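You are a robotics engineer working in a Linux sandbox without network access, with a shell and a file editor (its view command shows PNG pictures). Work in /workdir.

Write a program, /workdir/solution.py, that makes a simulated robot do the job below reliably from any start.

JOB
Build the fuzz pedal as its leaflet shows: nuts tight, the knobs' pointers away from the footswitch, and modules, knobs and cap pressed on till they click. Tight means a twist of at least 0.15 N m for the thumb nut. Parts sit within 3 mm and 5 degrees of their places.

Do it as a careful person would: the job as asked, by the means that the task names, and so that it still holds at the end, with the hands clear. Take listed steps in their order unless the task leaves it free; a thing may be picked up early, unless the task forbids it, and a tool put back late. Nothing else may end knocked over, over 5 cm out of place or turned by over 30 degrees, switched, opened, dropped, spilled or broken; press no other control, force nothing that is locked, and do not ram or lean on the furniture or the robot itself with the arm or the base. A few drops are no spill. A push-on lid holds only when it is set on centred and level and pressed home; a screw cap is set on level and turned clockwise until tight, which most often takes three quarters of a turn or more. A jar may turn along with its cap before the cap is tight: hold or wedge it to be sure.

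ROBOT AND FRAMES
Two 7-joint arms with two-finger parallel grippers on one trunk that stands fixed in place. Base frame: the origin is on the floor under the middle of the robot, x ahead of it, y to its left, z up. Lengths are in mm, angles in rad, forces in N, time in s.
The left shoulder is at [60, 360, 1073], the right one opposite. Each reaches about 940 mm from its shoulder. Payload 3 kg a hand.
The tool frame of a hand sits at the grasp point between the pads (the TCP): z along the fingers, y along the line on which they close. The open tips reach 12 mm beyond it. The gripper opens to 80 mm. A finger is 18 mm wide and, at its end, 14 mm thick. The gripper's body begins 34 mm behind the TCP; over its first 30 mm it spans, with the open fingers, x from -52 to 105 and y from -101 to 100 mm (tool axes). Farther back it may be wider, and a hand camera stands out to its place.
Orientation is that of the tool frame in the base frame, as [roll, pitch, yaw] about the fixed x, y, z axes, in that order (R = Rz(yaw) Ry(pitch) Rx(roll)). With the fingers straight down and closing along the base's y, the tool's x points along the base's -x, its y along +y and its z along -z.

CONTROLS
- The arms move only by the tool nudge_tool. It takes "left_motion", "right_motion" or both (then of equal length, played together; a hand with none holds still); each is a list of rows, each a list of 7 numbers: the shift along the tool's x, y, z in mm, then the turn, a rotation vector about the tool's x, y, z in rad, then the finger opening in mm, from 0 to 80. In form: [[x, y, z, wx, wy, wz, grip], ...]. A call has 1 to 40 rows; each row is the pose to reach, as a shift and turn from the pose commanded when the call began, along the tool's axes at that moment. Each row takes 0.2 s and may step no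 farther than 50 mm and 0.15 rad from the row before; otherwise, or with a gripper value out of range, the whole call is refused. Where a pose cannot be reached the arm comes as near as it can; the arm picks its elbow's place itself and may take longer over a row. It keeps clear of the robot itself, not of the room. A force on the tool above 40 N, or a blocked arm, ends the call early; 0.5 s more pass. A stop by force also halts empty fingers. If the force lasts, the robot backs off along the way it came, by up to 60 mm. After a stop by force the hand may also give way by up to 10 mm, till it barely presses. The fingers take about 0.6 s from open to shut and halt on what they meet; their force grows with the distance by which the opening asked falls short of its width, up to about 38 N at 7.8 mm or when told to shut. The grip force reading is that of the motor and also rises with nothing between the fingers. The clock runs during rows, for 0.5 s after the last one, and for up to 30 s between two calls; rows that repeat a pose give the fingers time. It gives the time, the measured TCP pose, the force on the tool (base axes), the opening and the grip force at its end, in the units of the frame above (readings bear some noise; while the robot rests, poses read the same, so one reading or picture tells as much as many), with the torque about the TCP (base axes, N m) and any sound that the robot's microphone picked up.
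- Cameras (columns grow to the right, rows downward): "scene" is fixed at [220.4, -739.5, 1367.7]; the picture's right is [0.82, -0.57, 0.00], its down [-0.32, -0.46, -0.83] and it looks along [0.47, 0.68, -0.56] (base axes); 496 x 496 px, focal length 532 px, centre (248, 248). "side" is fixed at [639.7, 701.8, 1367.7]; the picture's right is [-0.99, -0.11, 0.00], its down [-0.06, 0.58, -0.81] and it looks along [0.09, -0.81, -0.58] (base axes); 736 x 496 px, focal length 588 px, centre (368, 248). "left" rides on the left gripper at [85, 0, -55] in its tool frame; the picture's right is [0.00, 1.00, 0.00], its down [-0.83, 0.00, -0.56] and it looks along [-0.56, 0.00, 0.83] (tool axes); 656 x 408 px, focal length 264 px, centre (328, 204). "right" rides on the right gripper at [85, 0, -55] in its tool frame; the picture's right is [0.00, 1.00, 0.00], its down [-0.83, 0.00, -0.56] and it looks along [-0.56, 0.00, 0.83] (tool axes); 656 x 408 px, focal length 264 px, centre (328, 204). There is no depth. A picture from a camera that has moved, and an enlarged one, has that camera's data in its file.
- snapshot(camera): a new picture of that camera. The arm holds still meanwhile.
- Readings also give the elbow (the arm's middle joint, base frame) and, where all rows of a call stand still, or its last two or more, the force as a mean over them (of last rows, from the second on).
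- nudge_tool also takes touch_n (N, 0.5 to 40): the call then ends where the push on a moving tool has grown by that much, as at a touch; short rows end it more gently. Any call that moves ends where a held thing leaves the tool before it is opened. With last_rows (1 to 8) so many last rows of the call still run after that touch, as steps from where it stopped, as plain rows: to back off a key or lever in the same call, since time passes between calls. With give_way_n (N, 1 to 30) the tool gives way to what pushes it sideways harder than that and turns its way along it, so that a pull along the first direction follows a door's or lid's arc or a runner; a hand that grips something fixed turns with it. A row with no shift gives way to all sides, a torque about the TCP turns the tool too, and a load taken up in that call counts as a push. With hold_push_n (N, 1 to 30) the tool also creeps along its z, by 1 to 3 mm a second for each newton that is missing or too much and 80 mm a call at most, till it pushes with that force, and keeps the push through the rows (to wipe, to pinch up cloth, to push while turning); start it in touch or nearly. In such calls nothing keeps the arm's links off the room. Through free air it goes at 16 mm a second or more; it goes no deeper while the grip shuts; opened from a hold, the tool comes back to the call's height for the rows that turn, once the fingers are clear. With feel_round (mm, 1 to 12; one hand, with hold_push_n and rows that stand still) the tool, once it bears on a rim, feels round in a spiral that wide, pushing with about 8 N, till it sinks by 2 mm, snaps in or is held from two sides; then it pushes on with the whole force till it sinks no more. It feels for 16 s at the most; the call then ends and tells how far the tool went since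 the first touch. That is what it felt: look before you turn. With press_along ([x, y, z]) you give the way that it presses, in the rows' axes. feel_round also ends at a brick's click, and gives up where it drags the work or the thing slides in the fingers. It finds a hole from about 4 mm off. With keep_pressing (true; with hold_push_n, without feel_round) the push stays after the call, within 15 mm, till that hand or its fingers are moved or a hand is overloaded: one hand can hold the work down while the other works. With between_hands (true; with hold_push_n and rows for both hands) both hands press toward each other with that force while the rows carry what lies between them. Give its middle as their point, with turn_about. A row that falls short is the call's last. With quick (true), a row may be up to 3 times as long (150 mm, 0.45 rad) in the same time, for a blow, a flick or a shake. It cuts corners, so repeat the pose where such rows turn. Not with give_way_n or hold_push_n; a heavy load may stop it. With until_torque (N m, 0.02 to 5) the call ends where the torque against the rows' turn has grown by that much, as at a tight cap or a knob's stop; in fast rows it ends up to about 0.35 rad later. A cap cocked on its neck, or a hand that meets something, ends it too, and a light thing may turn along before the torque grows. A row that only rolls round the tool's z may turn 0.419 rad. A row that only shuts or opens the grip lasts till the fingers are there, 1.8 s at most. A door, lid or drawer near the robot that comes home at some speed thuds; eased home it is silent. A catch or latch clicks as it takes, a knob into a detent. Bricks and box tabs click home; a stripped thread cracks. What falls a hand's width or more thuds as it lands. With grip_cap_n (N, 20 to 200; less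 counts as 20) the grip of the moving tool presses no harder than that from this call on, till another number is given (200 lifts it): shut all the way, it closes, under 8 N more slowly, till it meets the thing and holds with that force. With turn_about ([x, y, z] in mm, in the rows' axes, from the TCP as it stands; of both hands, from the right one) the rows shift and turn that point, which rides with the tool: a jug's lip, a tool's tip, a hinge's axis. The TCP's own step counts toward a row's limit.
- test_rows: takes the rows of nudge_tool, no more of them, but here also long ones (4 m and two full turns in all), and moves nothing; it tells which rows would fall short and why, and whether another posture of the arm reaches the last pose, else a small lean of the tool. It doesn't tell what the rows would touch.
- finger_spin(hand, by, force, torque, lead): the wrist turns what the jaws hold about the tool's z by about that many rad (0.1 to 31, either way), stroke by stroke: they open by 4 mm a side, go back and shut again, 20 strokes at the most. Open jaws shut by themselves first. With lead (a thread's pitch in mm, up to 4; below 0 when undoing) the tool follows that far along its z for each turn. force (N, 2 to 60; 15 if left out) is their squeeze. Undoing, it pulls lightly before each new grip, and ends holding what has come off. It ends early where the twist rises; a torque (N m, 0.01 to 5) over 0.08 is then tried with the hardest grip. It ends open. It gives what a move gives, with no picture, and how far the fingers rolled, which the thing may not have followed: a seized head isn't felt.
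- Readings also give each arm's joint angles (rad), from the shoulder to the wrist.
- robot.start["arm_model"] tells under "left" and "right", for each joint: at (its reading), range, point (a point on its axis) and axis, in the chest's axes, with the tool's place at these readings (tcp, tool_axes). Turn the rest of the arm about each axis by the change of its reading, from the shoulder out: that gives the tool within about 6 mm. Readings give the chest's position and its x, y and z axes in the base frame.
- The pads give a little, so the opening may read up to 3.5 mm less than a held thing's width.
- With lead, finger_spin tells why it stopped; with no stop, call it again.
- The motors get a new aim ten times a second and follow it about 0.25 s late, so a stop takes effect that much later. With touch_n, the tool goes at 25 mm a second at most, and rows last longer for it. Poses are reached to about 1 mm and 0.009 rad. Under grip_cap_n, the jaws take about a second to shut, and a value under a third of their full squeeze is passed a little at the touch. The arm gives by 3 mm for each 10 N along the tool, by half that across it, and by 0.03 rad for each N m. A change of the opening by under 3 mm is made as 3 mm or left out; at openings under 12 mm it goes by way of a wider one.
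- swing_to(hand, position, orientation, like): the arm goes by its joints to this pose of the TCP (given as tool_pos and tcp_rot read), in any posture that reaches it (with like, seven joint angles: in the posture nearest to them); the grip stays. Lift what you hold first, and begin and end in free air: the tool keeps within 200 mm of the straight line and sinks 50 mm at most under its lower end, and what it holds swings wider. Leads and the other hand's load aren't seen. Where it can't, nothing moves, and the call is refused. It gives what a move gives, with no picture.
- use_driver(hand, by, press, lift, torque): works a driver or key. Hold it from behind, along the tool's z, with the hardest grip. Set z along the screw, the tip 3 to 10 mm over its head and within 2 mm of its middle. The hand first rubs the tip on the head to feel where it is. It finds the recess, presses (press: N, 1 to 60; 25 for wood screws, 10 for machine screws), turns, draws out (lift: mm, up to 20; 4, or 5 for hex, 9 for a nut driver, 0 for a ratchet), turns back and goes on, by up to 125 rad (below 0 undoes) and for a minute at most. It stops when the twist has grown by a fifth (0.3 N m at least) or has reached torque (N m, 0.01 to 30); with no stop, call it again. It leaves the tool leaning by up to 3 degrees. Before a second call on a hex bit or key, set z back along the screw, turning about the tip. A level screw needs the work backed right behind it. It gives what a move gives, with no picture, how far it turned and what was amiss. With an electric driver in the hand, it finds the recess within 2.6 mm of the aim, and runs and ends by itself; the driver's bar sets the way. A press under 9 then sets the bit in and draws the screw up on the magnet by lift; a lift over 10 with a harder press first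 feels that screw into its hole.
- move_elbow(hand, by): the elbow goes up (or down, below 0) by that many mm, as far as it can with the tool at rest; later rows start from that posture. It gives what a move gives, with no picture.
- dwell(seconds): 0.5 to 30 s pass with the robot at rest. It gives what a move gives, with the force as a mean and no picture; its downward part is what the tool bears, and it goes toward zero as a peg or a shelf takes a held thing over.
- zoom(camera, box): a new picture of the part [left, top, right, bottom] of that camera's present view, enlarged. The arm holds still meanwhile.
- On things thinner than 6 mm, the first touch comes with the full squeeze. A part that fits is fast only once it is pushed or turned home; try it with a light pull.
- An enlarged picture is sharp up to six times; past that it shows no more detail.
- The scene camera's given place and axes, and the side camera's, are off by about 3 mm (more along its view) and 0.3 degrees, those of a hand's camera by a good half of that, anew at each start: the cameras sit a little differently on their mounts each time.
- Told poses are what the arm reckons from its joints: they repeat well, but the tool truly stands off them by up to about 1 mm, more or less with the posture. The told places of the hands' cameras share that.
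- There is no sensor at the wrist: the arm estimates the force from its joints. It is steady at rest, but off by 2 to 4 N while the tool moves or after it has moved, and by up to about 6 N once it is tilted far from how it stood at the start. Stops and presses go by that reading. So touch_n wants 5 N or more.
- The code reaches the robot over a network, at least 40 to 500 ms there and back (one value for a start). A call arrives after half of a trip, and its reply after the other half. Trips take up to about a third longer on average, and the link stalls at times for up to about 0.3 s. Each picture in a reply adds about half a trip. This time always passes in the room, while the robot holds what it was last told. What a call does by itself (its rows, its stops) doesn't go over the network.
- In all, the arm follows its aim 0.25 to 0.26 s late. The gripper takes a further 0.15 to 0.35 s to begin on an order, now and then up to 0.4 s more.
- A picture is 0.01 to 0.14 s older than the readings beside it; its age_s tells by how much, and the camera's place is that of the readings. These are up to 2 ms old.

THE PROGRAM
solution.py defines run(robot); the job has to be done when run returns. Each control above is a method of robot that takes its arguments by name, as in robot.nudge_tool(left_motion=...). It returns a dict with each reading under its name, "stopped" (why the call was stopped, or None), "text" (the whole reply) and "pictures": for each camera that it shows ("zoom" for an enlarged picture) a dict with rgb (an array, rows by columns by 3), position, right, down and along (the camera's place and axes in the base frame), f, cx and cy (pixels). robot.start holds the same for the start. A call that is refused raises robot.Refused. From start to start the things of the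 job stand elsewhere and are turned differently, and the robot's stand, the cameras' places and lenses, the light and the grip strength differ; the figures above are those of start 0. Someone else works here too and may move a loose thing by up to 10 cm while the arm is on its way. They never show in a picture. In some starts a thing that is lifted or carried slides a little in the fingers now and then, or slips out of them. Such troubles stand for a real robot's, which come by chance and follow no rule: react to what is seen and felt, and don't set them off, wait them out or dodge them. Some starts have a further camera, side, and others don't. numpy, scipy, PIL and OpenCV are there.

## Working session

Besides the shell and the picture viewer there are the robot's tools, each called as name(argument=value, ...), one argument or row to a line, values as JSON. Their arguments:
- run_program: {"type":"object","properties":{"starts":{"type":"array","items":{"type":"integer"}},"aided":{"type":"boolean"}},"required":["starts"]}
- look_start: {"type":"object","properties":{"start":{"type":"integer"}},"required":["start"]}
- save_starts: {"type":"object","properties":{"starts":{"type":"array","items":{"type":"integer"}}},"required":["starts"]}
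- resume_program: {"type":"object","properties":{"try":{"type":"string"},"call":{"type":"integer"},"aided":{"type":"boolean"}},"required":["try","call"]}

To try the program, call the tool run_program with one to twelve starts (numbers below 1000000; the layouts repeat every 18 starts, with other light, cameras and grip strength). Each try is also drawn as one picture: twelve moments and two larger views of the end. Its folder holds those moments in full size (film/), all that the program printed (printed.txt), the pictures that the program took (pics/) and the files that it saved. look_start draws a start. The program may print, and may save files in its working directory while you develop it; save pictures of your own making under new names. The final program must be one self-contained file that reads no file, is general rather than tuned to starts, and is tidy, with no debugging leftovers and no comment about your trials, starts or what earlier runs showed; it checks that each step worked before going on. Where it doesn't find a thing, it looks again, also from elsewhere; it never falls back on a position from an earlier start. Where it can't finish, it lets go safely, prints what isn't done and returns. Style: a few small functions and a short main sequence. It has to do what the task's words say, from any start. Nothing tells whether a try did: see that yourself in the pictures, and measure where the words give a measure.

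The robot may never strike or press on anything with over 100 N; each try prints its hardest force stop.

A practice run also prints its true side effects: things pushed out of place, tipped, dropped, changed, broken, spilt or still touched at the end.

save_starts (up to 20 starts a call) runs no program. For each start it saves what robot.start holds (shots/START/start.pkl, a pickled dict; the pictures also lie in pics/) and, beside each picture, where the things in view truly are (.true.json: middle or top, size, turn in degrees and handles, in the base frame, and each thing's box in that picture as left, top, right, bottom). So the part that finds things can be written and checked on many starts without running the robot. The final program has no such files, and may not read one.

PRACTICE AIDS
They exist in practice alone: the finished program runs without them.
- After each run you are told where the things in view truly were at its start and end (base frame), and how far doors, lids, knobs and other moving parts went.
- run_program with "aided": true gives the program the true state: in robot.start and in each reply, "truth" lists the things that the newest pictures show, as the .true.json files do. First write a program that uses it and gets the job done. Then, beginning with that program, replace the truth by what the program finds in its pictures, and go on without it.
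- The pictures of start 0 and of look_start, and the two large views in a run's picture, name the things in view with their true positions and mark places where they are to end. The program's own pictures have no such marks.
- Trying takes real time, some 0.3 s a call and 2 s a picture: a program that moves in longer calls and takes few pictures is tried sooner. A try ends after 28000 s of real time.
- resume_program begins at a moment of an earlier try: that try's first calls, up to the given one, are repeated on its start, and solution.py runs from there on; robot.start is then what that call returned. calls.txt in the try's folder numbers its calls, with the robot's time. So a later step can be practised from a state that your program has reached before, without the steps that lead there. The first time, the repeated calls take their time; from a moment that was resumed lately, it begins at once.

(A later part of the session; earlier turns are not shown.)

```bash
cd /workdir; cat src/a_geom.py src/b_parts.py src/c_view.py src/d_arm.py
```

```text
import re
from collections import namedtuple
from contextlib import suppress
from copy import copy
from itertools import islice, product, takewhile

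import cv2
import numpy as np
from scipy import ndimage
from scipy.optimize import linprog
from scipy.spatial.transform import Rotation

UP = np.array([0.0, 0.0, 1.0])
TABLE = 745.0


class Trouble(Exception):
    """A step did not go as planned."""


class Stuck(Exception):
    """The job cannot be finished."""


def required(value, lack):
    if not value:
        raise Trouble(lack)
    return value


# ---------------------------------------------------------------- poses

def unit(v):
    return v / (np.linalg.norm(v, axis=-1, keepdims=True) + 1e-12)


def frame(place=(0, 0, 0), turn=(0, 0, 0)):
    """4 x 4 pose from a position and a rotation vector."""
    pose = np.eye(4)
    pose[:3, :3] = Rotation.from_rotvec(turn).as_matrix()
    pose[:3, 3] = place
    return pose


def level(place, yaw=0.0):
    return frame(place, yaw * UP)


def apply(pose, points):
    return np.asarray(points, float) @ pose[:3, :3].T + pose[:3, 3]


def inverse(pose):
    return np.linalg.inv(pose)


def turn_of(pose):
    return Rotation.from_matrix(pose[:3, :3]).as_rotvec()


def angle_between(pose, other):
    return np.linalg.norm(turn_of(inverse(pose) @ other))


def yaw_of(pose):
    return np.arctan2(pose[1, 0] - pose[0, 1], pose[0, 0] + pose[1, 1])


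def lean_of(pose):
    return np.arccos(np.clip(pose[2, 2], -1, 1))


def shifted(pose, by):
    return frame(by) @ pose


def turned(pose, turn):
    """The pose turned about its own origin by a rotation vector in base axes."""
    result = frame(turn=turn) @ pose
    result[:3, 3] = pose[:3, 3]
    return result


def squared(pose):
    """The pose tipped till its steepest axis is plumb."""
    axis = pose[:3, np.abs(pose[2, :3]).argmax()]
    return turned(pose, Rotation.align_vectors(np.sign(axis[2]) * UP, axis)[0].as_rotvec())


# ---------------------------------------------------------------- shapes

class Solid:
    """Convex body between two rings of corners, with points sampled along its edges.

    A smooth body has no creases in its side and no rounding at its foot."""

    def __init__(self, low, high, colour, rounding=0.0, smooth=False, flat=0):
        low, high = np.array(low, float), np.array(high, float)
        self.low, self.high, self.colour, self.flat = low, high, colour, flat
        self.corners = np.vstack([low, high])
        ahead = np.roll(np.arange(len(low)), -1)
        sides = unit(np.cross(low[ahead] - low, high - low))
        self.normals = np.vstack([sides, UP, -UP])
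        self.reach = (self.normals @ self.corners.T).max(axis=1)
        step = np.clip(np.ptp(self.corners, axis=0).max() / 24, 0.8, 3.0)
        self.edges = []
        for i, j in enumerate(ahead):
            if flat:
                self.sample(high[i], high[j], flat * UP, flat * UP, 0.0, True, step)
                continue
            self.sample(high[i], high[j], sides[i], UP, rounding, True, step)
            self.sample(low[i], low[j], sides[i], -UP, rounding * (not smooth), True, step)
            self.sample(low[j], high[j], sides[i], sides[j], rounding * (not smooth), not smooth, step)

    def sample(self, start, end, face, other, rounding, crease, step):
        length = np.linalg.norm(end - start)
        count = max(1, round(length / step))
        inset = rounding * (face + other) / (1 + face @ other)
        for share in (np.arange(count) + 0.5) / count:
            point = start + share * (end - start) - inset
            self.edges.append([*point, *(end - start) / length, *face, *other, rounding, crease, length / count])

    def filling(self, step):
        """Points spread through the body."""
        limits = zip(self.corners.min(axis=0), self.corners.max(axis=0))
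        axes = [np.linspace(low, high, int(np.ceil((high - low) / step)) + 1) for low, high in limits]
        points = np.stack(np.meshgrid(*axes), axis=-1).reshape(-1, 3)
        return np.vstack([self.corners, points[(points @ self.normals.T < self.reach + 0.01).all(axis=1)]])

    def blocks(self, points, eye):
        """Which of the points this body hides from the eye."""
        room = self.reach - 0.1 - points @ self.normals.T
        rate = (eye - points) @ self.normals.T
        share = room / np.where(np.abs(rate) < 1e-9, 1e-9, rate)
        enter = np.where(rate < 0, share, 0).max(axis=1)
        return np.maximum(enter, 0) < np.where(rate >= 0, share, 1).min(axis=1)


def box(x, y, z, colour, rounding=0.0, flat=0):
    """Box between the limits x, y and z; flat makes it a mere marking that faces up (1) or down (-1)."""
    (x0, x1), (y0, y1) = sorted(x), sorted(y)
    ring = [(x0, y0), (x1, y0), (x1, y1), (x0, y1)]
    return Solid([(*c, z[0]) for c in ring], [(*c, z[1]) for c in ring], colour, rounding, flat=flat)


def rod(x, y, radius, z, colour, rounding=0.0, sides=24, top=None, flat=0):
    """Upright cylinder or, with another radius at its top, a cone."""
    angles = (np.arange(sides) + 0.5) * 2 * np.pi / sides
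    rings = [[(x + r * np.cos(a), y + r * np.sin(a), height) for a in angles]
             for r, height in ((radius, z[0]), (top or radius, z[1]))]
    return Solid(*rings, colour, rounding, smooth=sides > 12, flat=flat)


def hole(x, y, radius, z, facing=1):
    return rod(x, y, radius, (z - 0.01, z), None, flat=facing)


class Shape:
    """A rigid thing made of solids."""

    def __init__(self, solids):
        self.solids = solids
        self.bodies = [solid for solid in solids if not solid.flat]
        self.edges = np.vstack([solid.edges for solid in solids])
        self.owner = np.concatenate([[i] * len(solid.edges) for i, solid in enumerate(solids)])
        self.rank = np.arange(len(self.edges)) * 0.618034 % 1
        self.corners = np.vstack([solid.corners for solid in solids])
        self.middle = (self.corners.min(axis=0) + self.corners.max(axis=0)) / 2
        self.radius = np.linalg.norm(self.corners - self.middle, axis=1).max()
        self.filling = np.vstack([solid.filling(np.clip(self.radius / 12, 3, 20)) for solid in solids])
        self.patches = [(solid.colour, 0.7 * corner + 0.3 * solid.corners.mean(axis=0)) for solid in solids
                        if solid.colour for corner in solid.corners[::len(solid.corners) // 8]]

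    def nears(self, points, margin):
        """Whether any of the points lies within a margin of the shape."""
        return any((points @ solid.normals.T < solid.reach + margin).all(axis=1).any() for solid in self.bodies)

    def hides(self, pose, points, eye):
        back = inverse(pose)
        points, eye = apply(back, points), apply(back, eye)
        hidden = np.zeros(len(points), bool)
        near = np.linalg.norm(np.cross(unit(points - eye), self.middle - eye), axis=1) < self.radius
        for solid in self.bodies if near.any() else ():
            hidden[near] |= solid.blocks(points[near], eye)
        return hidden

    def contours(self, pose, eye, gap):
        """Edge points seen from the eye, about gap apart, with their directions and sharpness."""
        eye = apply(inverse(pose), eye)
        point, along, face, other = (self.edges[:, i:i + 3] for i in (0, 3, 6, 9))
        rounding, crease = self.edges[:, 12:13], self.edges[:, 13] > 0
        view = unit(eye - point)
        facing = [(side * view).sum(axis=1) > 0 for side in (face, other)]
        outline = facing[0] != facing[1]
        across = unit(np.cross(along, view))
        across *= np.sign((across * (face + other)).sum(axis=1, keepdims=True))
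        point = point + rounding * np.where(outline[:, None], across, unit(face + other))
        index = np.flatnonzero((outline | (facing[0] & crease)) & (self.rank * gap < self.edges[:, 14]))
        for i, solid in enumerate(self.solids):
            if not solid.flat:
                index = index[~solid.blocks(point[index], eye) | (self.owner[index] == i)]
        sharp = np.where(outline, 1, 1 / (1 + (rounding[:, 0] / 0.8) ** 4))
        return apply(pose, point[index]), along[index] @ pose[:3, :3].T, sharp[index]


# ---------------------------------------------------------------- the kit
# Every part has its origin in the middle of its underside, z up. In the pedal, x runs from
# the footswitch to the knobs and y to the left.

STUDS = [(2.0, 60.5), (2.0, -60.5)]
SHAFTS = [(40.0, 42.0), (40.0, 0.0), (40.0, -42.0)]
SWITCH = (-37.0, 0.0)
SOCKETS = {"red": (16.0, 21.0), "yellow": (16.0, -21.0)}


def peg(place, radius, tip, z):
    """A rod that narrows to its tip."""
    return [rod(*place, radius, z[:2], None), rod(*place, radius, z[1:], None, top=tip)]


def stud_solids(base):
    return [solid for stud in STUDS for solid in peg(stud, 2.55, 1.55, np.add(base, (39, 54.4, 55.9)))]


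def shaft_solids(base):
    z = np.add(base, (12.8, 21.3, 32.3, 33.6, 42, 44))
    solids = [rod(*SWITCH, 6, z[[1, 3]], None), *peg(SWITCH, 3.5, 2.7, z[3:])]
    for shaft in SHAFTS:
        solids += [rod(*shaft, 3.85, z[[0, 2]], None), *peg(shaft, 2.85, 2.25, z[[2, 4, 5]])]
    return solids


def case_solids():
    solids = [box((-58, 58), (-70, 70), (0.5, 6), "orange"), rod(*SWITCH, 4, (6, 12), None)]
    for side in (-1, 1):
        solids += [box((-60, 60), (side * 69.3, side * 72.5), (0, 39), "orange", 0.8),
                   box((side * 56.8, side * 60), (-72.5, 72.5), (0, 39), "orange", 0.8),
                   rod(16, side * 44, 4, (6, 12), None), rod(16, side * 44, 1.5, (12, 19), None),
                   rod(48, side * 44, 4, (6, 12), None),
                   box((-29.7 + side * 24.5, -29.7 + side * 26.5), (22, 54), (6, 14), None)]
        solids += [box((x, x + 10), (38 + side * 14, 38 + side * 16), (6, 14), None) for x in (-54.2, -15.2)]
    return solids + [rod(*stud, 6, (6, 39), None) for stud in STUDS] + stud_solids(0)


def board_solids():
    solids = [box((4.1, 53.8), (-51.8, 51.8), (0, 1.8), "green"), box((-50.8, 4.1), (-13.9, 13.9), (0, 1.8), "green"),
              box((-46, -28), (-9, 9), (1.8, 21.3), "blue", 0.5), hole(16, 44, 2.2, 1.8), hole(16, -44, 2.2, 1.8),
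              *(rod(*shaft, 8.1, (1.8, 12.8), None) for shaft in SHAFTS), *shaft_solids(0)]
    for colour, (x, y) in SOCKETS.items():
        for side in (-1, 1):
            solids += [box((x + side * 6.3, x + side * 8.4), (y - 10.45, y + 10.45), (1.8, 6.7), colour),
                       box((x - 6.3, x + 6.3), (y + side * 8.35, y + side * 10.45), (1.8, 6.7), colour)]
    return solids


def lid_solids(bottom):
    return [box((-60, 60), (-72.5, 72.5), (bottom, 3), "orange"), box((-3, 7), (-20, 20), (3, 21.5), None, 1.5),
            hole(*SWITCH, 7.25, 3), *(hole(*shaft, 5.2, 3) for shaft in SHAFTS),
            *(hole(*stud, 2.95, 3) for stud in STUDS)]


def mat_solids():
    rests = [((74, 130), 210), ((0, 130), 237), ((0, 130), 253), ((74, 130), 280), ((20, 120), -215), ((20, 120), -275)]
    return [box((-172.5, 172.5), (-367.5, 367.5), (-8, 0), "grey"),
            *(box(x, (y - 4, y + 4), (0, 8), None) for x, y in rests)]


SHAPES = {
    "mat": Shape(mat_solids()),
    "case": Shape(case_solids()),
    "board": Shape(board_solids()),
    "lid": Shape(lid_solids(0)),
    "shut case": Shape(lid_solids(-39) + stud_solids(-39) + shaft_solids(-27)),
    "battery": Shape([box((-24, 8), (-13.2, 13.2), (0, 17.1), "blue", 1.4),
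                      box((8, 21.4), (-13.2, 13.2), (0, 17.1), "pale", 1.4)]),
    "red": Shape([box((-6.05, 6.05), (-8, 8), (0, 19), "red", 1.2)]),
    "yellow": Shape([box((-6.05, 6.05), (-8, 8), (0, 19), "yellow", 1.2)]),
    "nut": Shape([rod(0, 0, 12.55, (4, 13), "yellow", sides=12), rod(0, 0, 7, (0, 4), None),
                  hole(0, 0, 2.8, 13), hole(0, 0, 2.8, 0, -1)]),
    "knob": Shape([rod(0, 0, 9.4, (0, 16.5), "dark", 1.1),
                   box((0.9, 8.9), (-0.85, 0.85), (16.5, 16.6), "pale", flat=1), hole(0, 0, 3.1, 0, -1)]),
    "cap": Shape([rod(0, 0, 12.05, (0, 13.15), "pale", 1.4), hole(0, 0, 3.7, 0, -1)]),
}
# The mouths of the bores, by which the ends of a round part are told apart.
BORES = {kind: Shape([solid for solid in SHAPES[kind].solids if solid.flat and not solid.colour])
         for kind in ("nut", "knob", "cap")}
# For each part, in the leaflet's order: what it sits on, its places in the pedal, how far over
# a place it begins to engage and how far over it it first bears, and what makes it fast.
Seat = namedtuple("Seat", "owner places entry bears fixing")
SEATS = {"battery": Seat("case", [(-29.75, 38, 6)], 8, 2, None),
         "board": Seat("case", [(0, 0, 12)], 7, 0, None),
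         "red": Seat("board", [(*SOCKETS["red"], 13.8)], 5, 0.2, "snap"),
         "yellow": Seat("board", [(*SOCKETS["yellow"], 13.8)], 5, 0.2, "snap"),
         "lid": Seat("case", [(0, 0, 39)], 17, 0, None),
         "nut": Seat("lid", [(*stud, 42) for stud in STUDS], 14, 5.2, "thread"),
         "knob": Seat("lid", [(*shaft, 44) for shaft in SHAFTS], 12, 1.2, "snap"),
         "cap": Seat("lid", [(*SWITCH, 46.2)], 10, 1.2, "snap")}
STEPS = [(kind, place) for kind, seat in SEATS.items() for place in seat.places]
KIT = ["case", "lid", "board", "battery", "nut", "nut", "red", "yellow", "cap", "knob", "knob", "knob"]
MAIN_COLOUR = {"case": "orange", "lid": "orange", "board": "green", "battery": "blue", "red": "red",
               "yellow": "yellow", "nut": "yellow", "cap": "pale", "knob": "dark"}


def spins(count, repeats=1):
    """Turns about z, evenly spread over the share of a circle after which a part looks the same."""
    return [level((0, 0, 0), 2 * np.pi * i / count / repeats) for i in range(count)]


def spun(turns, *rests):
    return [turn @ rest for turn, rest in product(turns, rests)]


UPRIGHT, LYING, INVERTED, _ = QUARTERS = [frame(turn=(0, i * np.pi / 2, 0)) for i in range(4)]
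EDGEWAYS = frame(turn=(np.pi / 2, 0, 0))
MODULE_RESTS = spun(spins(12, 2), LYING, UPRIGHT, EDGEWAYS)
# The ways in which a part may lie on the table.
RESTS = {"case": spins(90), "lid": spins(90), "board": spins(72), "red": MODULE_RESTS, "yellow": MODULE_RESTS,
         "battery": spun(spins(48), UPRIGHT, EDGEWAYS) + spun(spins(12, 2), *QUARTERS[1::2]),
         "nut": spun(spins(3, 12), UPRIGHT, INVERTED) + spun(spins(24), LYING),
         "knob": [INVERTED] + spun(spins(24), UPRIGHT, *spun([LYING], *spins(3))),
         "cap": [UPRIGHT, INVERTED] + spun(spins(24), frame(turn=(0, np.radians(85), 0)))}
LEANS = [frame(turn=lean * spin[:3, 0]) for lean, count in ((0.25, 6), (0.5, 12), (0.75, 12)) for spin in spins(count)]
# The poses in which a part looks the same. A module does so upside down, but snaps in only one way up.
MODULE_TWINS = spun(spins(2), UPRIGHT, frame((0, 0, 19), (0, np.pi, 0)))
TWINS = {"red": MODULE_TWINS, "yellow": MODULE_TWINS, "nut": spins(12), "cap": spins(12)}


def resting(shape, turn, place):
    """The pose of a shape that is turned so, with its middle over the place and its lowest point on it."""
    corners = apply(turn, shape.corners)
< truncated lines 331-589 >
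...1], normals[:, 0]) * 8 / np.pi).astype(int) % 8
        colours, patches = zip(*self.shape.patches)
        edges, colours = self.mean(ways, pixels), self.mean(colours, view.project(apply(pose, patches)))
        best = np.unravel_index((edges + 0.25 * colours).argmax(), edges.shape)
        place = view.ground(view.project(centre) + best[::-1] - self.slide, centre[2])
        return edges[best] + 0.6 * colours[best], shifted(pose, place - centre)

    def best(self, poses):
        return max(map(self.rate, poses), key=lambda entry: entry[0])

    def leaders(self, poses, count):
        """The few best rated poses that differ in their turn, and the best one that has its ends swapped."""
        rated, kept = sorted(map(self.rate, poses), key=lambda entry: -entry[0]), []
        for rating, pose in takewhile(lambda entry: entry[0] > rated[0][0] - count / 30 and len(kept) < count, rated):
            if all(angle_between(pose, other) > 1.8 / count for _, other in kept):
                kept.append((rating, pose))
        swapped = [entry for entry in rated if lean_of(inverse(entry[1]) @ rated[0][1]) > 2.8]
        return kept + swapped[:1]

    def prop(self, pose, relief):
        """The best rating and pose near the given one in which the shape rests on a relief."""
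        for _ in range(3):
            rating, pose = self.best(relief.support(self.shape, turned(pose, yaw * UP)) for yaw in (-0.06, 0, 0.06))
        return rating, pose

    def climb(self, rating, pose):
        """Tilts, turns and raises a pose for as long as its rating grows."""
        for step in np.array([3, 3, 1.5, 1.5, 1.5, 1.5, 1]) * self.grain:
            centre = apply(pose, self.shape.middle)
            turns = [frame(centre, axis * step / self.shape.radius * 1.5) @ shifted(pose, -centre)
                     for axis in np.vstack([np.eye(3), -np.eye(3)])]
            raised = [shifted(pose, way * step * unit(self.view.eye - centre)) for way in (-2, 2)]
            rating, pose = self.best([pose] + turns + (raised if self.shape.radius > 20 else []))
        return rating, pose


# ---------------------------------------------------------------- the hands

TIP, PLAY = 12.0, 6.0
PITCH, TIGHT, BEARING = 0.8, 0.3, 5.0
PUSHES = (24, 30, 36, 40)
EASY_POSTURE = [0, 0.2, 0, 2.1, 0, 0.9]
DOWN = frame(turn=(0, np.pi, 0))
MOUNT = frame((85, 0, -55), (0, -np.radians(34.25), 0)) @ level((0, 0, 0), np.pi / 2)
# Edges of the two fingers that the hand's camera sees, in the tool frame with the jaws shut.
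FINGER_CORNERS = np.array([
    [(9, -13.9, 9.17), (9, -8.86, 9.55), (9, -8.95, -6.07), (9, -14.05, -6.07),
     (9, -15.43, -6.2), (10, -21.48, -16.81), (9, -7.27, -6.46), (-9, -7.27, -6.5)],
    [(9, 14.22, 9.33), (9, 9.09, 9.59), (9, 9.23, -6.18), (9, 14.31, -6.19),
     (9, 15.65, -6.01), (10, 21.51, -16.39), (9, 7.39, -6.57), (-9, 7.37, -6.57)]])
FINGER_EDGES = [(0, 1), (1, 2), (3, 0), (4, 5), (6, 7)]


def finger_solids():
    rings = [[(-x, 0, z), (x, 0, z), (x, y, z), (-x, y, z)]
             for x, y, z in ((11, 26, -34), (10, 21.5, -17), (9.2, 14.5, -5), (9.2, 14.2, TIP))]
    return [Solid(low, high, None) for low, high in zip(rings, rings[1:])]


FINGER = Shape(finger_solids())
PALM = Shape([box((-32, 32), (-101, 101), (-64, -34), None), box((-52, -32), (-25, 25), (-70, -46), None),
              box((60, 105), (-15, 15), (-80, -36), None), rod(0, 0, 48, (-160, -64), None, sides=8)])


def finger_poses(gap):
    return [spin @ frame((0, gap / 2, 0)) for spin in spins(2)]


def finger_points(gap):
    return np.vstack([apply(pose, FINGER.filling) for pose in finger_poses(gap)])


class FingerEdges:
    """The fingers' sharp edges at an opening, in the form that fit takes."""
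    middle, radius = np.zeros(3), 0

    def __init__(self, gap):
        corners = FINGER_CORNERS + np.array([[(0, -gap / 2, 0)], [(0, gap / 2, 0)]])
        start, end = (corners[:, ends].reshape(-1, 3) for ends in np.transpose(FINGER_EDGES))
        shares = np.linspace(0.2, 0.8, 12)
        self.points = np.vstack([start + share * (end - start) for share in shares])
        self.along = np.vstack([unit(end - start)] * len(shares))

    def contours(self, pose, eye, gap):
        return apply(pose, self.points), self.along @ pose[:3, :3].T, np.ones(len(self.points), bool)


def hand_pose(place, yaw=0.0, tilt=(0, 0, 0)):
    """Fingers down, turned by yaw and then tilted by a rotation vector."""
    return frame(place, tilt) @ level((0, 0, 0), yaw) @ DOWN


def tilt_of(hand):
    axis = np.cross(-UP, hand[:3, 2])
    return unit(axis) * np.arctan2(np.linalg.norm(axis), -hand[2, 2])


def backed_off(hand, height):
    """The hand raised in the plane between its jaws, so that neither finger comes down on what it is to grip."""
    return shifted(hand, height * unit(UP - hand[2, 1] * hand[:3, 1]))


def wrapped(angle):
    return (angle + np.pi) % (2 * np.pi) - np.pi


class Arm:
    """One arm with its gripper and camera. Its poses are reckoned from the camera's told place."""

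    def __init__(self, robot, name):
        self.robot, self.name, self.side = robot, name, 1 if name == "left" else -1
        model = robot.start["arm_model"][name]
        self.shoulder = np.array(model["point"][0]) + robot.start["chest position"]
        self.roll_sense = np.sign(np.dot(model["axis"][-1], model["tool_axes"][2]))
        self.roll_range = sorted(self.roll_sense * np.array(model["range"][-1]))
        self.mount, self.grey, self.opening = MOUNT, np.full(3, 60.0), 80.0
        self.offset, self.twist, self.slack = np.zeros(3), np.zeros(3), frame()
        self.held, self.hold, self.clicked = None, None, False
        self.focus = robot.start["pictures"][name]["f"]
        self.read(robot.start)

    def read(self, reply):
        turn = Rotation.from_euler("xyz", reply[self.name + "_tcp_rot"]).as_rotvec()
        self.told = frame(reply[self.name + "_tool_pos"], turn)
        self.gap, joints = reply[self.name + "_finger_gap"], reply[self.name + "_joint angles"]
        self.roll, self.elbow_drift = self.roll_sense * joints[-1], abs(joints[2])
        self.stopped, self.torque = reply.get("stopped"), reply[self.name + "_ft_torque"][2]
        self.clicked |= bool(re.search("heard.*(snap|click)", reply.get("text", "")))
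        self.reckon()

    def reckon(self):
        self.pose = shifted(turned(self.told, self.twist), self.offset)
        if self.held:
            self.held.pose = self.pose @ self.hold

    def picture(self, box=None):
        """The whole view of the hand's camera, or a box of it enlarged."""
        if box is None:
            picture = self.robot.snapshot(camera=self.name)["pictures"][self.name]
        else:
            picture = self.robot.zoom(camera=self.name, box=[int(edge) for edge in box])["pictures"]["zoom"]
        axes = np.transpose([picture[name] for name in ("right", "down", "along")])
        pose = frame(picture["position"], Rotation.from_matrix(axes).as_rotvec()) @ inverse(MOUNT)
        self.offset, self.twist = pose[:3, 3] - self.told[:3, 3], turn_of(pose @ inverse(self.told))
        self.reckon()
        fingers = [(FINGER, self.pose @ pose) for pose in finger_poses(self.gap)]
        return View(picture["rgb"], picture["f"], (picture["cx"] - 0.5, picture["cy"] - 0.5),
                    self.pose @ self.mount, self.grey, fingers)

    def close_up(self, points, margin):
        """An enlarged picture that holds the points with a margin."""
        local = apply(inverse(self.pose @ self.mount), points)
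        pixels = self.focus * local[:, :2] / np.maximum(local[:, 2:], 30)
        low, high, whole = pixels.min(axis=0), pixels.max(axis=0), np.array([328, 204])
        half = whole * np.clip((((high - low) / 2 + margin * self.focus / local[:, 2].mean()) / whole).max(), 0.17, 1)
        middle = np.clip((low + high) / 2 + whole, half, 2 * whole - half)
        return self.picture([*(middle - half), *(middle + half)])

    def calibrate(self):
        """Finds how the camera really sits, from where it sees the open fingers."""
        view = self.picture((128, 159, 528, 408))
        view.screens = []
        guesses = [self.pose @ frame(offset) for offset in product((0, -2, 2, -4, 4), repeat=3)]
        seen, _ = best_fit(FingerEdges(self.gap), guesses, [view], [2] * 3 + [0.001] * 3, 2.5)
        self.mount = inverse(seen) @ view.pose

    def see_held(self):
        """Measures how the held part sits in the fingers."""
        view = self.close_up(apply(self.held.pose, self.held.shape.corners), 6)
        pose = refind(self.held, view, [1, 0.08, 0.3, 0.01, 0.02, 0.02], self.pose[:3, [0, 2, 1]])
        self.hold = inverse(self.pose) @ pose
        self.reckon()

    def heading(self, place):
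        return np.arctan2(*(place - self.shoulder)[1::-1])

    def wrist_turn(self, hand):
        """How far the last joint stands from the middle of its range."""
        yaw = yaw_of(frame(turn=-tilt_of(hand)) @ hand @ DOWN)
        return wrapped(yaw - self.heading(hand[:3, 3]) + 0.85 * self.side)

    def effort(self, hand):
        """How awkward a pose of the hand is; infinite where it is out of reach."""
        place, fingers, tilt = hand[:3, 3], hand[:3, 2], np.linalg.norm(tilt_of(hand))
        back = self.shoulder - place
        stretch = np.linalg.norm(back + 207 * fingers - 88 * unit(back - fingers * (back @ fingers)))
        aside, turn = abs(wrapped(np.arctan2(fingers[1], fingers[0]) - self.heading(place))), abs(self.wrist_turn(hand))
        if stretch > 711 or turn > 2.5 or (tilt > 0.65 and aside < 1.0):
            return np.inf
        return tilt + max(0, stretch - 685) / 100 + 0.1 * max(0, turn - 1.5)

    def path(self, start, goal, step=45.0):
        """Evenly spaced poses from start to goal that keep the last joint within its range."""
        ends = [np.r_[hand[:3, 3], self.wrist_turn(hand) + self.heading(hand[:3, 3]) - 0.85 * self.side, tilt_of(hand)]
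                for hand in (start, goal)]
        change = ends[1] - ends[0]
        count = int(max(np.linalg.norm(change[:3]) / step, (abs(change[3]) + np.linalg.norm(change[4:])) / 0.135)) + 1
        return [hand_pose(way[:3], way[3], way[4:]) for way in np.linspace(*ends, count + 1)[1:]]

    def nudge(self, rows, **options):
        self.read(self.robot.nudge_tool(**{self.name + "_motion": np.array(rows, float).tolist()}, **options))

    def work(self, rows, opening=0, **options):
        """Runs through rows of a depth along the fingers and a turn about them."""
        self.nudge([(0, 0, depth, 0, 0, turn, opening) for depth, turn in rows], **options)
        self.slack = frame()

    def play(self, poses, **options):
        """Runs through poses. Rows count from the commanded pose, which is off the hand's by some slack."""
        steps = [inverse(self.pose @ self.slack) @ pose for pose in poses]
        self.nudge([(*step[:3, 3], *turn_of(step), self.opening) for step in steps], **options)
        miss = inverse(self.pose) @ poses[-1]
        followed = not self.stopped and np.linalg.norm(miss[:3, 3]) < 2 and np.linalg.norm(turn_of(miss)) < 0.015
        self.slack = frame(0.7 * miss[:3, 3], 0.7 * turn_of(miss)) if followed else frame()

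    def move(self, goal, step=45.0, **options):
        """Moves in a line; gives False where the arm was stopped on the way."""
        for _ in range(12):
            poses = self.path(self.pose, goal, step)
            most = 20 if step > 10 else 38
            self.play(poses + [goal] * 2 if len(poses) <= most else poses[:most], **options)
            if self.stopped or len(poses) <= most:
                break
        return not self.stopped

    def go(self, goal, step=45.0, **options):
        """Moves through free air."""
        arrived = self.move(goal, step, **options) and np.linalg.norm(self.pose[:3, 3] - goal[:3, 3]) < 12
        required(arrived, f"the {self.name} hand did not get where it was to go")

    def rise(self, height):
        if self.pose[2, 3] < height - 1:
            self.go(shifted(self.pose, (height - self.pose[2, 3]) * UP), 15 if self.held else 30)

    def withdraw(self, goal):
        """Goes to a pose high over the table, and into an easy posture there if the elbow has drifted aside."""
        self.rise(goal[2, 3] - 100)
        self.move(goal)
        if self.elbow_drift > 0.7 or np.linalg.norm((self.pose - goal)[:3, 3]) > 12:
            angles = Rotation.from_matrix(goal[:3, :3]).as_euler("xyz").tolist()
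            self.read(self.robot.swing_to(hand=self.name, position=goal[:3, 3].tolist(), orientation=angles,
                                          like=EASY_POSTURE + [self.roll_sense * self.roll]))
            self.slack = frame()

    def park(self):
        self.withdraw(hand_pose((540, 430 * self.side, 1000), -1.2 * self.side))

    def grip(self, opening):
        self.opening = float(opening)
        self.play([self.pose] * 2)

    def release(self, by=8.0, rise=25):
        self.held = None
        self.grip(min(80, self.gap + by))
        self.move(shifted(self.pose, rise * UP), 8)

    def feel(self, width):
        """Feels round with the held part, which bears on a rim, till it sinks in."""
        self.work([(0, 0)] * 2, hold_push_n=8, feel_round=width)

    def press(self, forces):
        """Pushes straight down with one force after the other till the held part clicks; gives whether it has."""
        way = [shifted(self.pose, -depth * UP) for depth in range(1, 41)]
        for force in forces:
            if not self.clicked:
                self.play(way, touch_n=force)
        return self.clicked

    def screw(self):
        """Turns the held nut clockwise as far as the wrist allows; gives whether it resisted.

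        The hand bears down while it turns, so that the light case does not turn along."""
        turns = np.linspace(0, np.clip(self.roll_range[1] - 1.0 - self.roll, 0, 4.7), 13)
        depths = PITCH * turns / (2 * np.pi)
        rows = [(0, 0), *zip(depths + BEARING, turns), *[(depths[-1], turns[-1])] * 2]
        self.work(rows, until_torque=TIGHT)
        return "torque" in (self.stopped or "")

    def wind_up(self, idle):
        """Turns the held nut on in small steps; gives whether the twist, less the idle reading, got tight."""
        aim, felt = self.pose[2, 3] - BEARING, []
        self.work([(BEARING, 0)])
        while len(felt) < 3 or len(felt) < 14 and 0.05 < np.mean(felt[-3:]) < TIGHT:
            self.work([(0, 0.035), (0, 0.07)])
            felt.append(self.torque - idle)
        self.work([(aim - self.pose[2, 3], 0)])
        return np.mean(felt[-3:]) >= TIGHT

    def turn_back(self, height):
        """Lets go of the nut and turns back by a whole number of its corners, with the hand at a height."""
        corners = np.clip((self.roll - self.roll_range[0] - 0.25) // (np.pi / 6), 0, 9)
        depth = self.pose[2, 3] - height
        self.work([(0, 0), *((depth, -turn) for turn in np.linspace(0, corners * np.pi / 6, 13))], 33)
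```

```bash
cd /workdir; sed -n 125,200p src/b_parts.py; cat src/c_view.py
```

```text
def resting(shape, turn, place):
    """The pose of a shape that is turned so, with its middle over the place and its lowest point on it."""
    corners = apply(turn, shape.corners)
    return shifted(turn, place - np.r_[apply(turn, shape.middle)[:2], corners[:, 2].min()])


class Part:
    def __init__(self, kind, pose):
        self.kind, self.shape, self.pose, self.twins = kind, SHAPES[kind], pose, TWINS.get(kind, [UPRIGHT])
        self.mounted = self.covered = self.wedged = False

    def at(self, pose):
        moved = copy(self)
        moved.pose = pose
        return moved

    @property
    def ends(self):
        """One twin for each end that may be the upper one."""
        return {round(twin[2, 2]): twin for twin in self.twins}.values()

    @property
    def inverted(self):
        return all((self.pose @ end)[2, 2] < -0.5 for end in self.ends)

    @property
    def middle(self):
        return apply(self.pose, self.shape.middle)


class Relief:
    """The height of whatever stands on the table, on a grid of 2 mm, with a slope for the leaflet behind the mat."""

    def __init__(self, mat, parts):
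        behind = np.arange(350, 1150, 2) - mat.pose[0, 3] - 230
        self.heights = np.tile(mat.pose[2, 3] - 8 + 2 * behind.clip(0), (800, 1)).astype(np.float32)
        bodies = [apply(part.pose, solid.corners) for part in [mat, *parts] for solid in part.shape.bodies]
        for corners in sorted(bodies, key=lambda corners: corners[:, 2].max()):
            cv2.fillConvexPoly(self.heights, cv2.convexHull(self.cells(corners)), corners[:, 2].max())
        self.grown = {}

    @staticmethod
    def cells(points):
        return np.clip(np.round((points[..., :2] - (350, -800)) / 2), 0, (399, 799)).astype(np.int32)

    def under(self, points, margin=0):
        """The greatest height within the margin around each point."""
        if margin not in self.grown:
            disc = cv2.getStructuringElement(cv2.MORPH_ELLIPSE, (margin | 1, margin | 1))
            self.grown[margin] = cv2.dilate(self.heights, disc)
        cells = self.cells(points)
        return self.grown[margin][cells[..., 1], cells[..., 0]]

    def clearance(self, points, margin):
        return (points[..., 2] - self.under(points, margin)).min(axis=-1)

    def support(self, shape, pose):
        """The pose tipped and lowered till the shape rests on the relief."""
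        centre, points = apply(pose, shape.middle), apply(pose, shape.filling)
        x, y, _ = (points - centre).T
        rise, *tilt = linprog([1, 0, 0], np.c_[-np.ones(len(x)), -y, x], points[:, 2] - self.under(points),
                              bounds=[(None, None), (-0.5, 0.5), (-0.5, 0.5)]).x
        return frame(centre + rise * UP, (*tilt, 0)) @ shifted(pose, -centre)

    def settle(self, part):
        """The pose of a resting part, with the small error in its seen height taken out."""
        gap = self.clearance(apply(part.pose, part.shape.filling), 0)
        return shifted(part.pose, -np.clip(gap, -2.5, 2.5) * UP)


# ---------------------------------------------------------------- pictures

class View:
    """A picture with its camera's pose and whatever stands in front of it."""

    def __init__(self, rgb, f, centre, pose, grey, screens=()):
        self.rgb, self.f, self.centre, self.pose, self.grey = rgb, f, np.array(centre), pose, grey
        self.eye, self.size, self.screens = pose[:3, 3], np.array(rgb.shape[1::-1]), list(screens)
        red, green, blue = cv2.split(np.log(rgb.astype(np.float32) + 20))
        tones = cv2.merge([(red + green + blue) * 0.2, red - green, (red + green) / 2 - blue])
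        self.tones = cv2.GaussianBlur(tones, (0, 0), 0.8)

    def project(self, points):
        local = (points - self.eye) @ self.pose[:3, :3]
        return self.centre + self.f * local[..., :2] / np.maximum(local[..., 2:], 1.0)

    def scale(self, point):
        """Pixels per millimetre at a point."""
        return self.f / max((point - self.eye) @ self.pose[:3, 2], 1.0)

    def ground(self, pixels, height):
        """Where the rays through pixels meet the level plane at a height."""
        slope = (np.asarray(pixels, float) - self.centre) / self.f
        rays = slope @ self.pose[:3, :2].T + self.pose[:3, 2]
        return self.eye + rays * (height - self.eye[2]) / np.minimum(rays[..., 2:], -1e-3)

    def window(self, point, half, grain):
        """The square that reaches half around a point, at one pixel for each grain millimetres."""
        factor, side = 1 / (grain * self.scale(point)), 2 * int(half / grain) + 1
        shift = side // 2 - factor * self.project(point)
        smooth = cv2.GaussianBlur(self.rgb, (0, 0), max(0.4 / factor, 0.3))
        rgb = cv2.warpAffine(smooth, np.c_[factor * np.eye(2), shift], (side, side), borderMode=cv2.BORDER_REPLICATE)
        return View(rgb, self.f * factor, self.centre * factor + shift, self.pose, self.grey, self.screens)

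    def shows(self, points, margin=3):
        pixels = self.project(points)
        seen = ((pixels > margin) & (pixels < self.size - 1 - margin)).all(axis=1)
        for shape, pose in self.screens:
            seen[seen] = ~shape.hides(pose, points[seen], self.eye)
        return seen

    def behind(self, parts):
        """The view with some parts as further things that may stand in front."""
        view = copy(self)
        view.screens = self.screens + [(part.shape, part.pose) for part in parts if not part.covered]
        return view

    def doubled(self, shape, points):
        """The share of the points that are in line with a known part of this shape."""
        beyond = 2 * points - self.eye
        return sum(shape.hides(pose, beyond, self.eye).mean() for other, pose in self.screens if other is shape)

    def mask_of(self, parts, rim, colours=None):
        """Mask of what the parts cover, or only their solids of some colours, with a rim in pixels."""
        mask = np.zeros(self.rgb.shape[:2], np.uint8)
        for part in parts:
            for solid in part.shape.bodies:
                if not part.covered and (colours is None or solid.colour in colours):
                    outline = cv2.convexHull(self.project(apply(part.pose, solid.corners)).astype(np.int32))
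                    cv2.fillConvexPoly(mask, outline, 1)
                    cv2.polylines(mask, [outline], True, 1, int(rim))
        return mask > 0

    def landing(self, shape, pixel, relief):
        """Where on the ray through a pixel the middle of a shape is when it rests on the relief."""
        body = shape.filling - shape.middle
        for height in np.arange(TABLE + 70, TABLE - 20, -2):
            ground = np.median(relief.under(self.ground(pixel, height + shape.middle[2]) + body))
            if ground >= height:
                break
        return self.ground(pixel, min(ground, height + 2) + shape.middle[2])

    def colours(self, grain):
        """Masks of the kit's colours, judged against the grey of the mat."""
        smooth = cv2.GaussianBlur(self.rgb.astype(np.float32), (0, 0), 1.0)
        red, green, blue = cv2.split(np.log((smooth + 8) / (self.grey + 8)))
        redness, yellowness, light = red - green, green - blue, (red + green + blue) / 3
        coarse = cv2.resize(light, None, fx=grain / 6, fy=grain / 6, interpolation=cv2.INTER_AREA)
        light = light - cv2.resize(ndimage.median_filter(coarse, 9), light.shape[::-1])
        neutral = (np.abs(redness) < 0.23) & (np.abs(yellowness + 0.08) < 0.25)
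        return {"orange": (redness > 0.48) & (redness < 0.92) & (yellowness < 0.8),
                "red": (redness > 0.8) & (redness - yellowness > 0.6),
                "yellow": (yellowness > 0.7) & (redness > 0) & (redness < 0.55),
                "green": (redness < -0.14) & (yellowness > 0.15), "blue": (yellowness < -0.14) & (redness < 0.2),
                "pale": neutral & (light > 0.2), "dark": neutral & (light < -0.1),
                "grey": np.hypot(redness, yellowness) < 0.12}

    def contours(self, shape, pose, gap=0.0):
        """Visible edge points of a shape, their pixels, the normals there and their sharpness."""
        points, along, sharp = shape.contours(pose, self.eye, gap)
        seen = self.shows(points)
        pixels = self.project(points[seen])
        tangent = unit(self.project(points[seen] + 0.1 * along[seen]) - pixels)
        return points[seen], pixels, tangent[:, ::-1] * (1, -1), sharp[seen]

    def edge_offsets(self, pixels, normals, reach):
        """For each pixel, how far along its normal the likeliest edge lies, and its contrast."""
        steps = np.arange(-np.ceil(reach) - 2, np.ceil(reach) + 2.1, 0.5)
        profile = 0
        for aside in (-1.5, 0.0, 1.5):
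            middle = pixels + aside * normals[:, ::-1] * (1, -1)
            grid = (middle[:, None] + steps[:, None] * normals[:, None]).astype(np.float32)
            profile += cv2.remap(self.tones, grid, None, cv2.INTER_LINEAR, borderMode=cv2.BORDER_REPLICATE) / 3
        slope = np.linalg.norm(profile[:, 4:] - profile[:, :-4], axis=2)
        before, at, after, steps = slope[:, :-2], slope[:, 1:-1], slope[:, 2:], steps[3:-3]
        merit = np.sqrt(at) * (at >= before) * (at > after) * np.exp(-(steps / reach) ** 2)
        rows, best = np.arange(len(pixels)), merit.argmax(axis=1)
        before, at, after = before[rows, best], at[rows, best], after[rows, best]
        fraction = np.clip((after - before) / (4 * at - 2 * before - 2 * after + 1e-9), -1, 1)
        return steps[best] + 0.5 * fraction, at * (merit[rows, best] > 0)


def fit(shape, pose, views, spread, reach=2.5, axes=np.eye(3)):
    """Moves a shape till its edges lie on those in the views; gives its pose and how well it matches.

    spread tells how far the given pose may be off, in mm along and in rad about the axes."""
    centre, stiffness = apply(pose, shape.middle), 1 / np.square(spread)
    change, fitted = np.zeros(6), pose
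    for reach in np.geomspace(reach, 0.4, 8):
        normal, pull, matches = np.diag(stiffness), -stiffness * change, []
        for view in views:
            scale = view.scale(centre)
            points, pixels, normals, sharp = view.contours(shape, fitted, 2 / scale)
            if len(points) < 8:
                continue
            offsets, contrast = view.edge_offsets(pixels, normals, max(1.5, reach * scale))
            grain, strength = max(0.15, 0.35 / scale), np.clip(contrast / 0.1, 0, 1) ** 2
            weight = strength * sharp / (1 + (offsets / max(0.6, 0.4 * reach * scale)) ** 2) ** 2
            weight *= 60 / max(len(points), 120) / grain ** 2
            lean = ((pixels - view.centre) * normals).sum(axis=1) / view.f
            across = np.c_[normals, -lean] @ view.pose[:3, :3].T
            rates = np.hstack([across @ axes, np.cross(points - centre, across) @ axes])
            normal = normal + rates.T @ (rates * weight[:, None])
            pull = pull + rates.T @ (weight * offsets / scale)
            near = np.abs(offsets) < (2 + shape.radius / 70) * grain * scale
            matches.append(strength * near @ sharp / max(sharp.sum(), 20))
        change = change + np.linalg.solve(normal, pull)
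        fitted = frame(centre + axes @ change[:3], axes @ change[3:]) @ shifted(pose, -centre)
    return fitted, min(matches, default=0)


def best_fit(shape, guesses, *details):
    return max((fit(shape, guess, *details) for guess in guesses), key=lambda result: result[1])


def sweep(shape, pose, view, spans, axes=np.eye(3)):
    """Slides a shape along the first two axes and turns it about the third to where it lies most on edges.

    It tries a grid of poses for each of the spans in turn."""
    for span in spans:
        centre, steps, options = apply(pose, shape.middle), np.linspace(-span, span, 21), [(0, pose)]
        points, _, normals, sharp = view.contours(shape, pose, 5 / view.scale(centre))
        blur = span * view.scale(centre) / 25
        smooth = cv2.GaussianBlur(view.tones, (0, 0), blur) * np.hypot(blur, 2)
        slopes = [cv2.Sobel(smooth, -1, *way, ksize=3) / 4 for way in ((1, 0), (0, 1))]
        shifts = np.array(list(product(steps, steps))) @ axes[:, :2].T
        for step in steps if len(points) else ():
            turn = frame(centre, step / shape.radius * axes[:, 2]) @ frame(-centre)
            pixels = view.project(apply(turn, points) + shifts[:, None]).astype(np.float32)
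            across = sum(cv2.remap(slope, pixels, None, cv2.INTER_LINEAR) * normal[:, None]
                         for slope, normal in zip(slopes, normals.T))
            contrast = (across ** 2).sum(axis=2)
            ratings = contrast / (contrast + 0.01) @ sharp
            options.append((ratings.max(), shifted(turn @ pose, shifts[ratings.argmax()])))
        _, pose = max(options, key=lambda option: option[0])
    return pose


class Search:
    """Slides poses of a shape over a view, by span at most, and rates them by edges and colours."""

    def __init__(self, shape, view, middle, span):
        self.shape, self.grain = shape, max(0.7, shape.radius / 45)
        self.view = view.window(middle, 1.15 * shape.radius + span + 4 * self.grain, self.grain)
        self.slide = int(span / self.grain)
        slopes = [cv2.Sobel(self.view.tones, cv2.CV_32F, *way, ksize=3) / 4 for way in ((1, 0), (0, 1))]
        maps = self.view.colours(self.grain)
        for way, angle in enumerate(np.arange(8) * np.pi / 8):
            slope = np.linalg.norm(slopes[0] * np.cos(angle) + slopes[1] * np.sin(angle), axis=2)
            maps[way] = slope / (slope + 0.1)
        self.maps = {name: np.pad(values.astype(np.float32), self.slide) for name, values in maps.items()}

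    def mean(self, names, pixels):
        side, spots = 2 * self.slide + 1, np.clip(pixels.round().astype(int), 0, self.view.size - 1)
        windows = (self.maps[name][v:v + side, u:u + side] for name, (u, v) in zip(names, spots))
        return sum(windows, np.zeros((side, side), np.float32)) / max(len(names), 8)

    def rate(self, pose):
        """The best rating of a pose, and the pose slid to where it earns that."""
        view, centre = self.view, apply(pose, self.shape.middle)
        _, pixels, normals, _ = view.contours(self.shape, pose, 2.5 * self.grain)
        ways = np.round(np.arctan2(normals[:, 1], normals[:, 0]) * 8 / np.pi).astype(int) % 8
        colours, patches = zip(*self.shape.patches)
        edges, colours = self.mean(ways, pixels), self.mean(colours, view.project(apply(pose, patches)))
        best = np.unravel_index((edges + 0.25 * colours).argmax(), edges.shape)
        place = view.ground(view.project(centre) + best[::-1] - self.slide, centre[2])
        return edges[best] + 0.6 * colours[best], shifted(pose, place - centre)

    def best(self, poses):
        return max(map(self.rate, poses), key=lambda entry: entry[0])

    def leaders(self, poses, count):
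        """The few best rated poses that differ in their turn, and the best one that has its ends swapped."""
        rated, kept = sorted(map(self.rate, poses), key=lambda entry: -entry[0]), []
        for rating, pose in takewhile(lambda entry: entry[0] > rated[0][0] - count / 30 and len(kept) < count, rated):
            if all(angle_between(pose, other) > 1.8 / count for _, other in kept):
                kept.append((rating, pose))
        swapped = [entry for entry in rated if lean_of(inverse(entry[1]) @ rated[0][1]) > 2.8]
        return kept + swapped[:1]

    def prop(self, pose, relief):
        """The best rating and pose near the given one in which the shape rests on a relief."""
        for _ in range(3):
            rating, pose = self.best(relief.support(self.shape, turned(pose, yaw * UP)) for yaw in (-0.06, 0, 0.06))
        return rating, pose

    def climb(self, rating, pose):
        """Tilts, turns and raises a pose for as long as its rating grows."""
        for step in np.array([3, 3, 1.5, 1.5, 1.5, 1.5, 1]) * self.grain:
            centre = apply(pose, self.shape.middle)
            turns = [frame(centre, axis * step / self.shape.radius * 1.5) @ shifted(pose, -centre)
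                     for axis in np.vstack([np.eye(3), -np.eye(3)])]
            raised = [shifted(pose, way * step * unit(self.view.eye - centre)) for way in (-2, 2)]
            rating, pose = self.best([pose] + turns + (raised if self.shape.radius > 20 else []))
        return rating, pose
```

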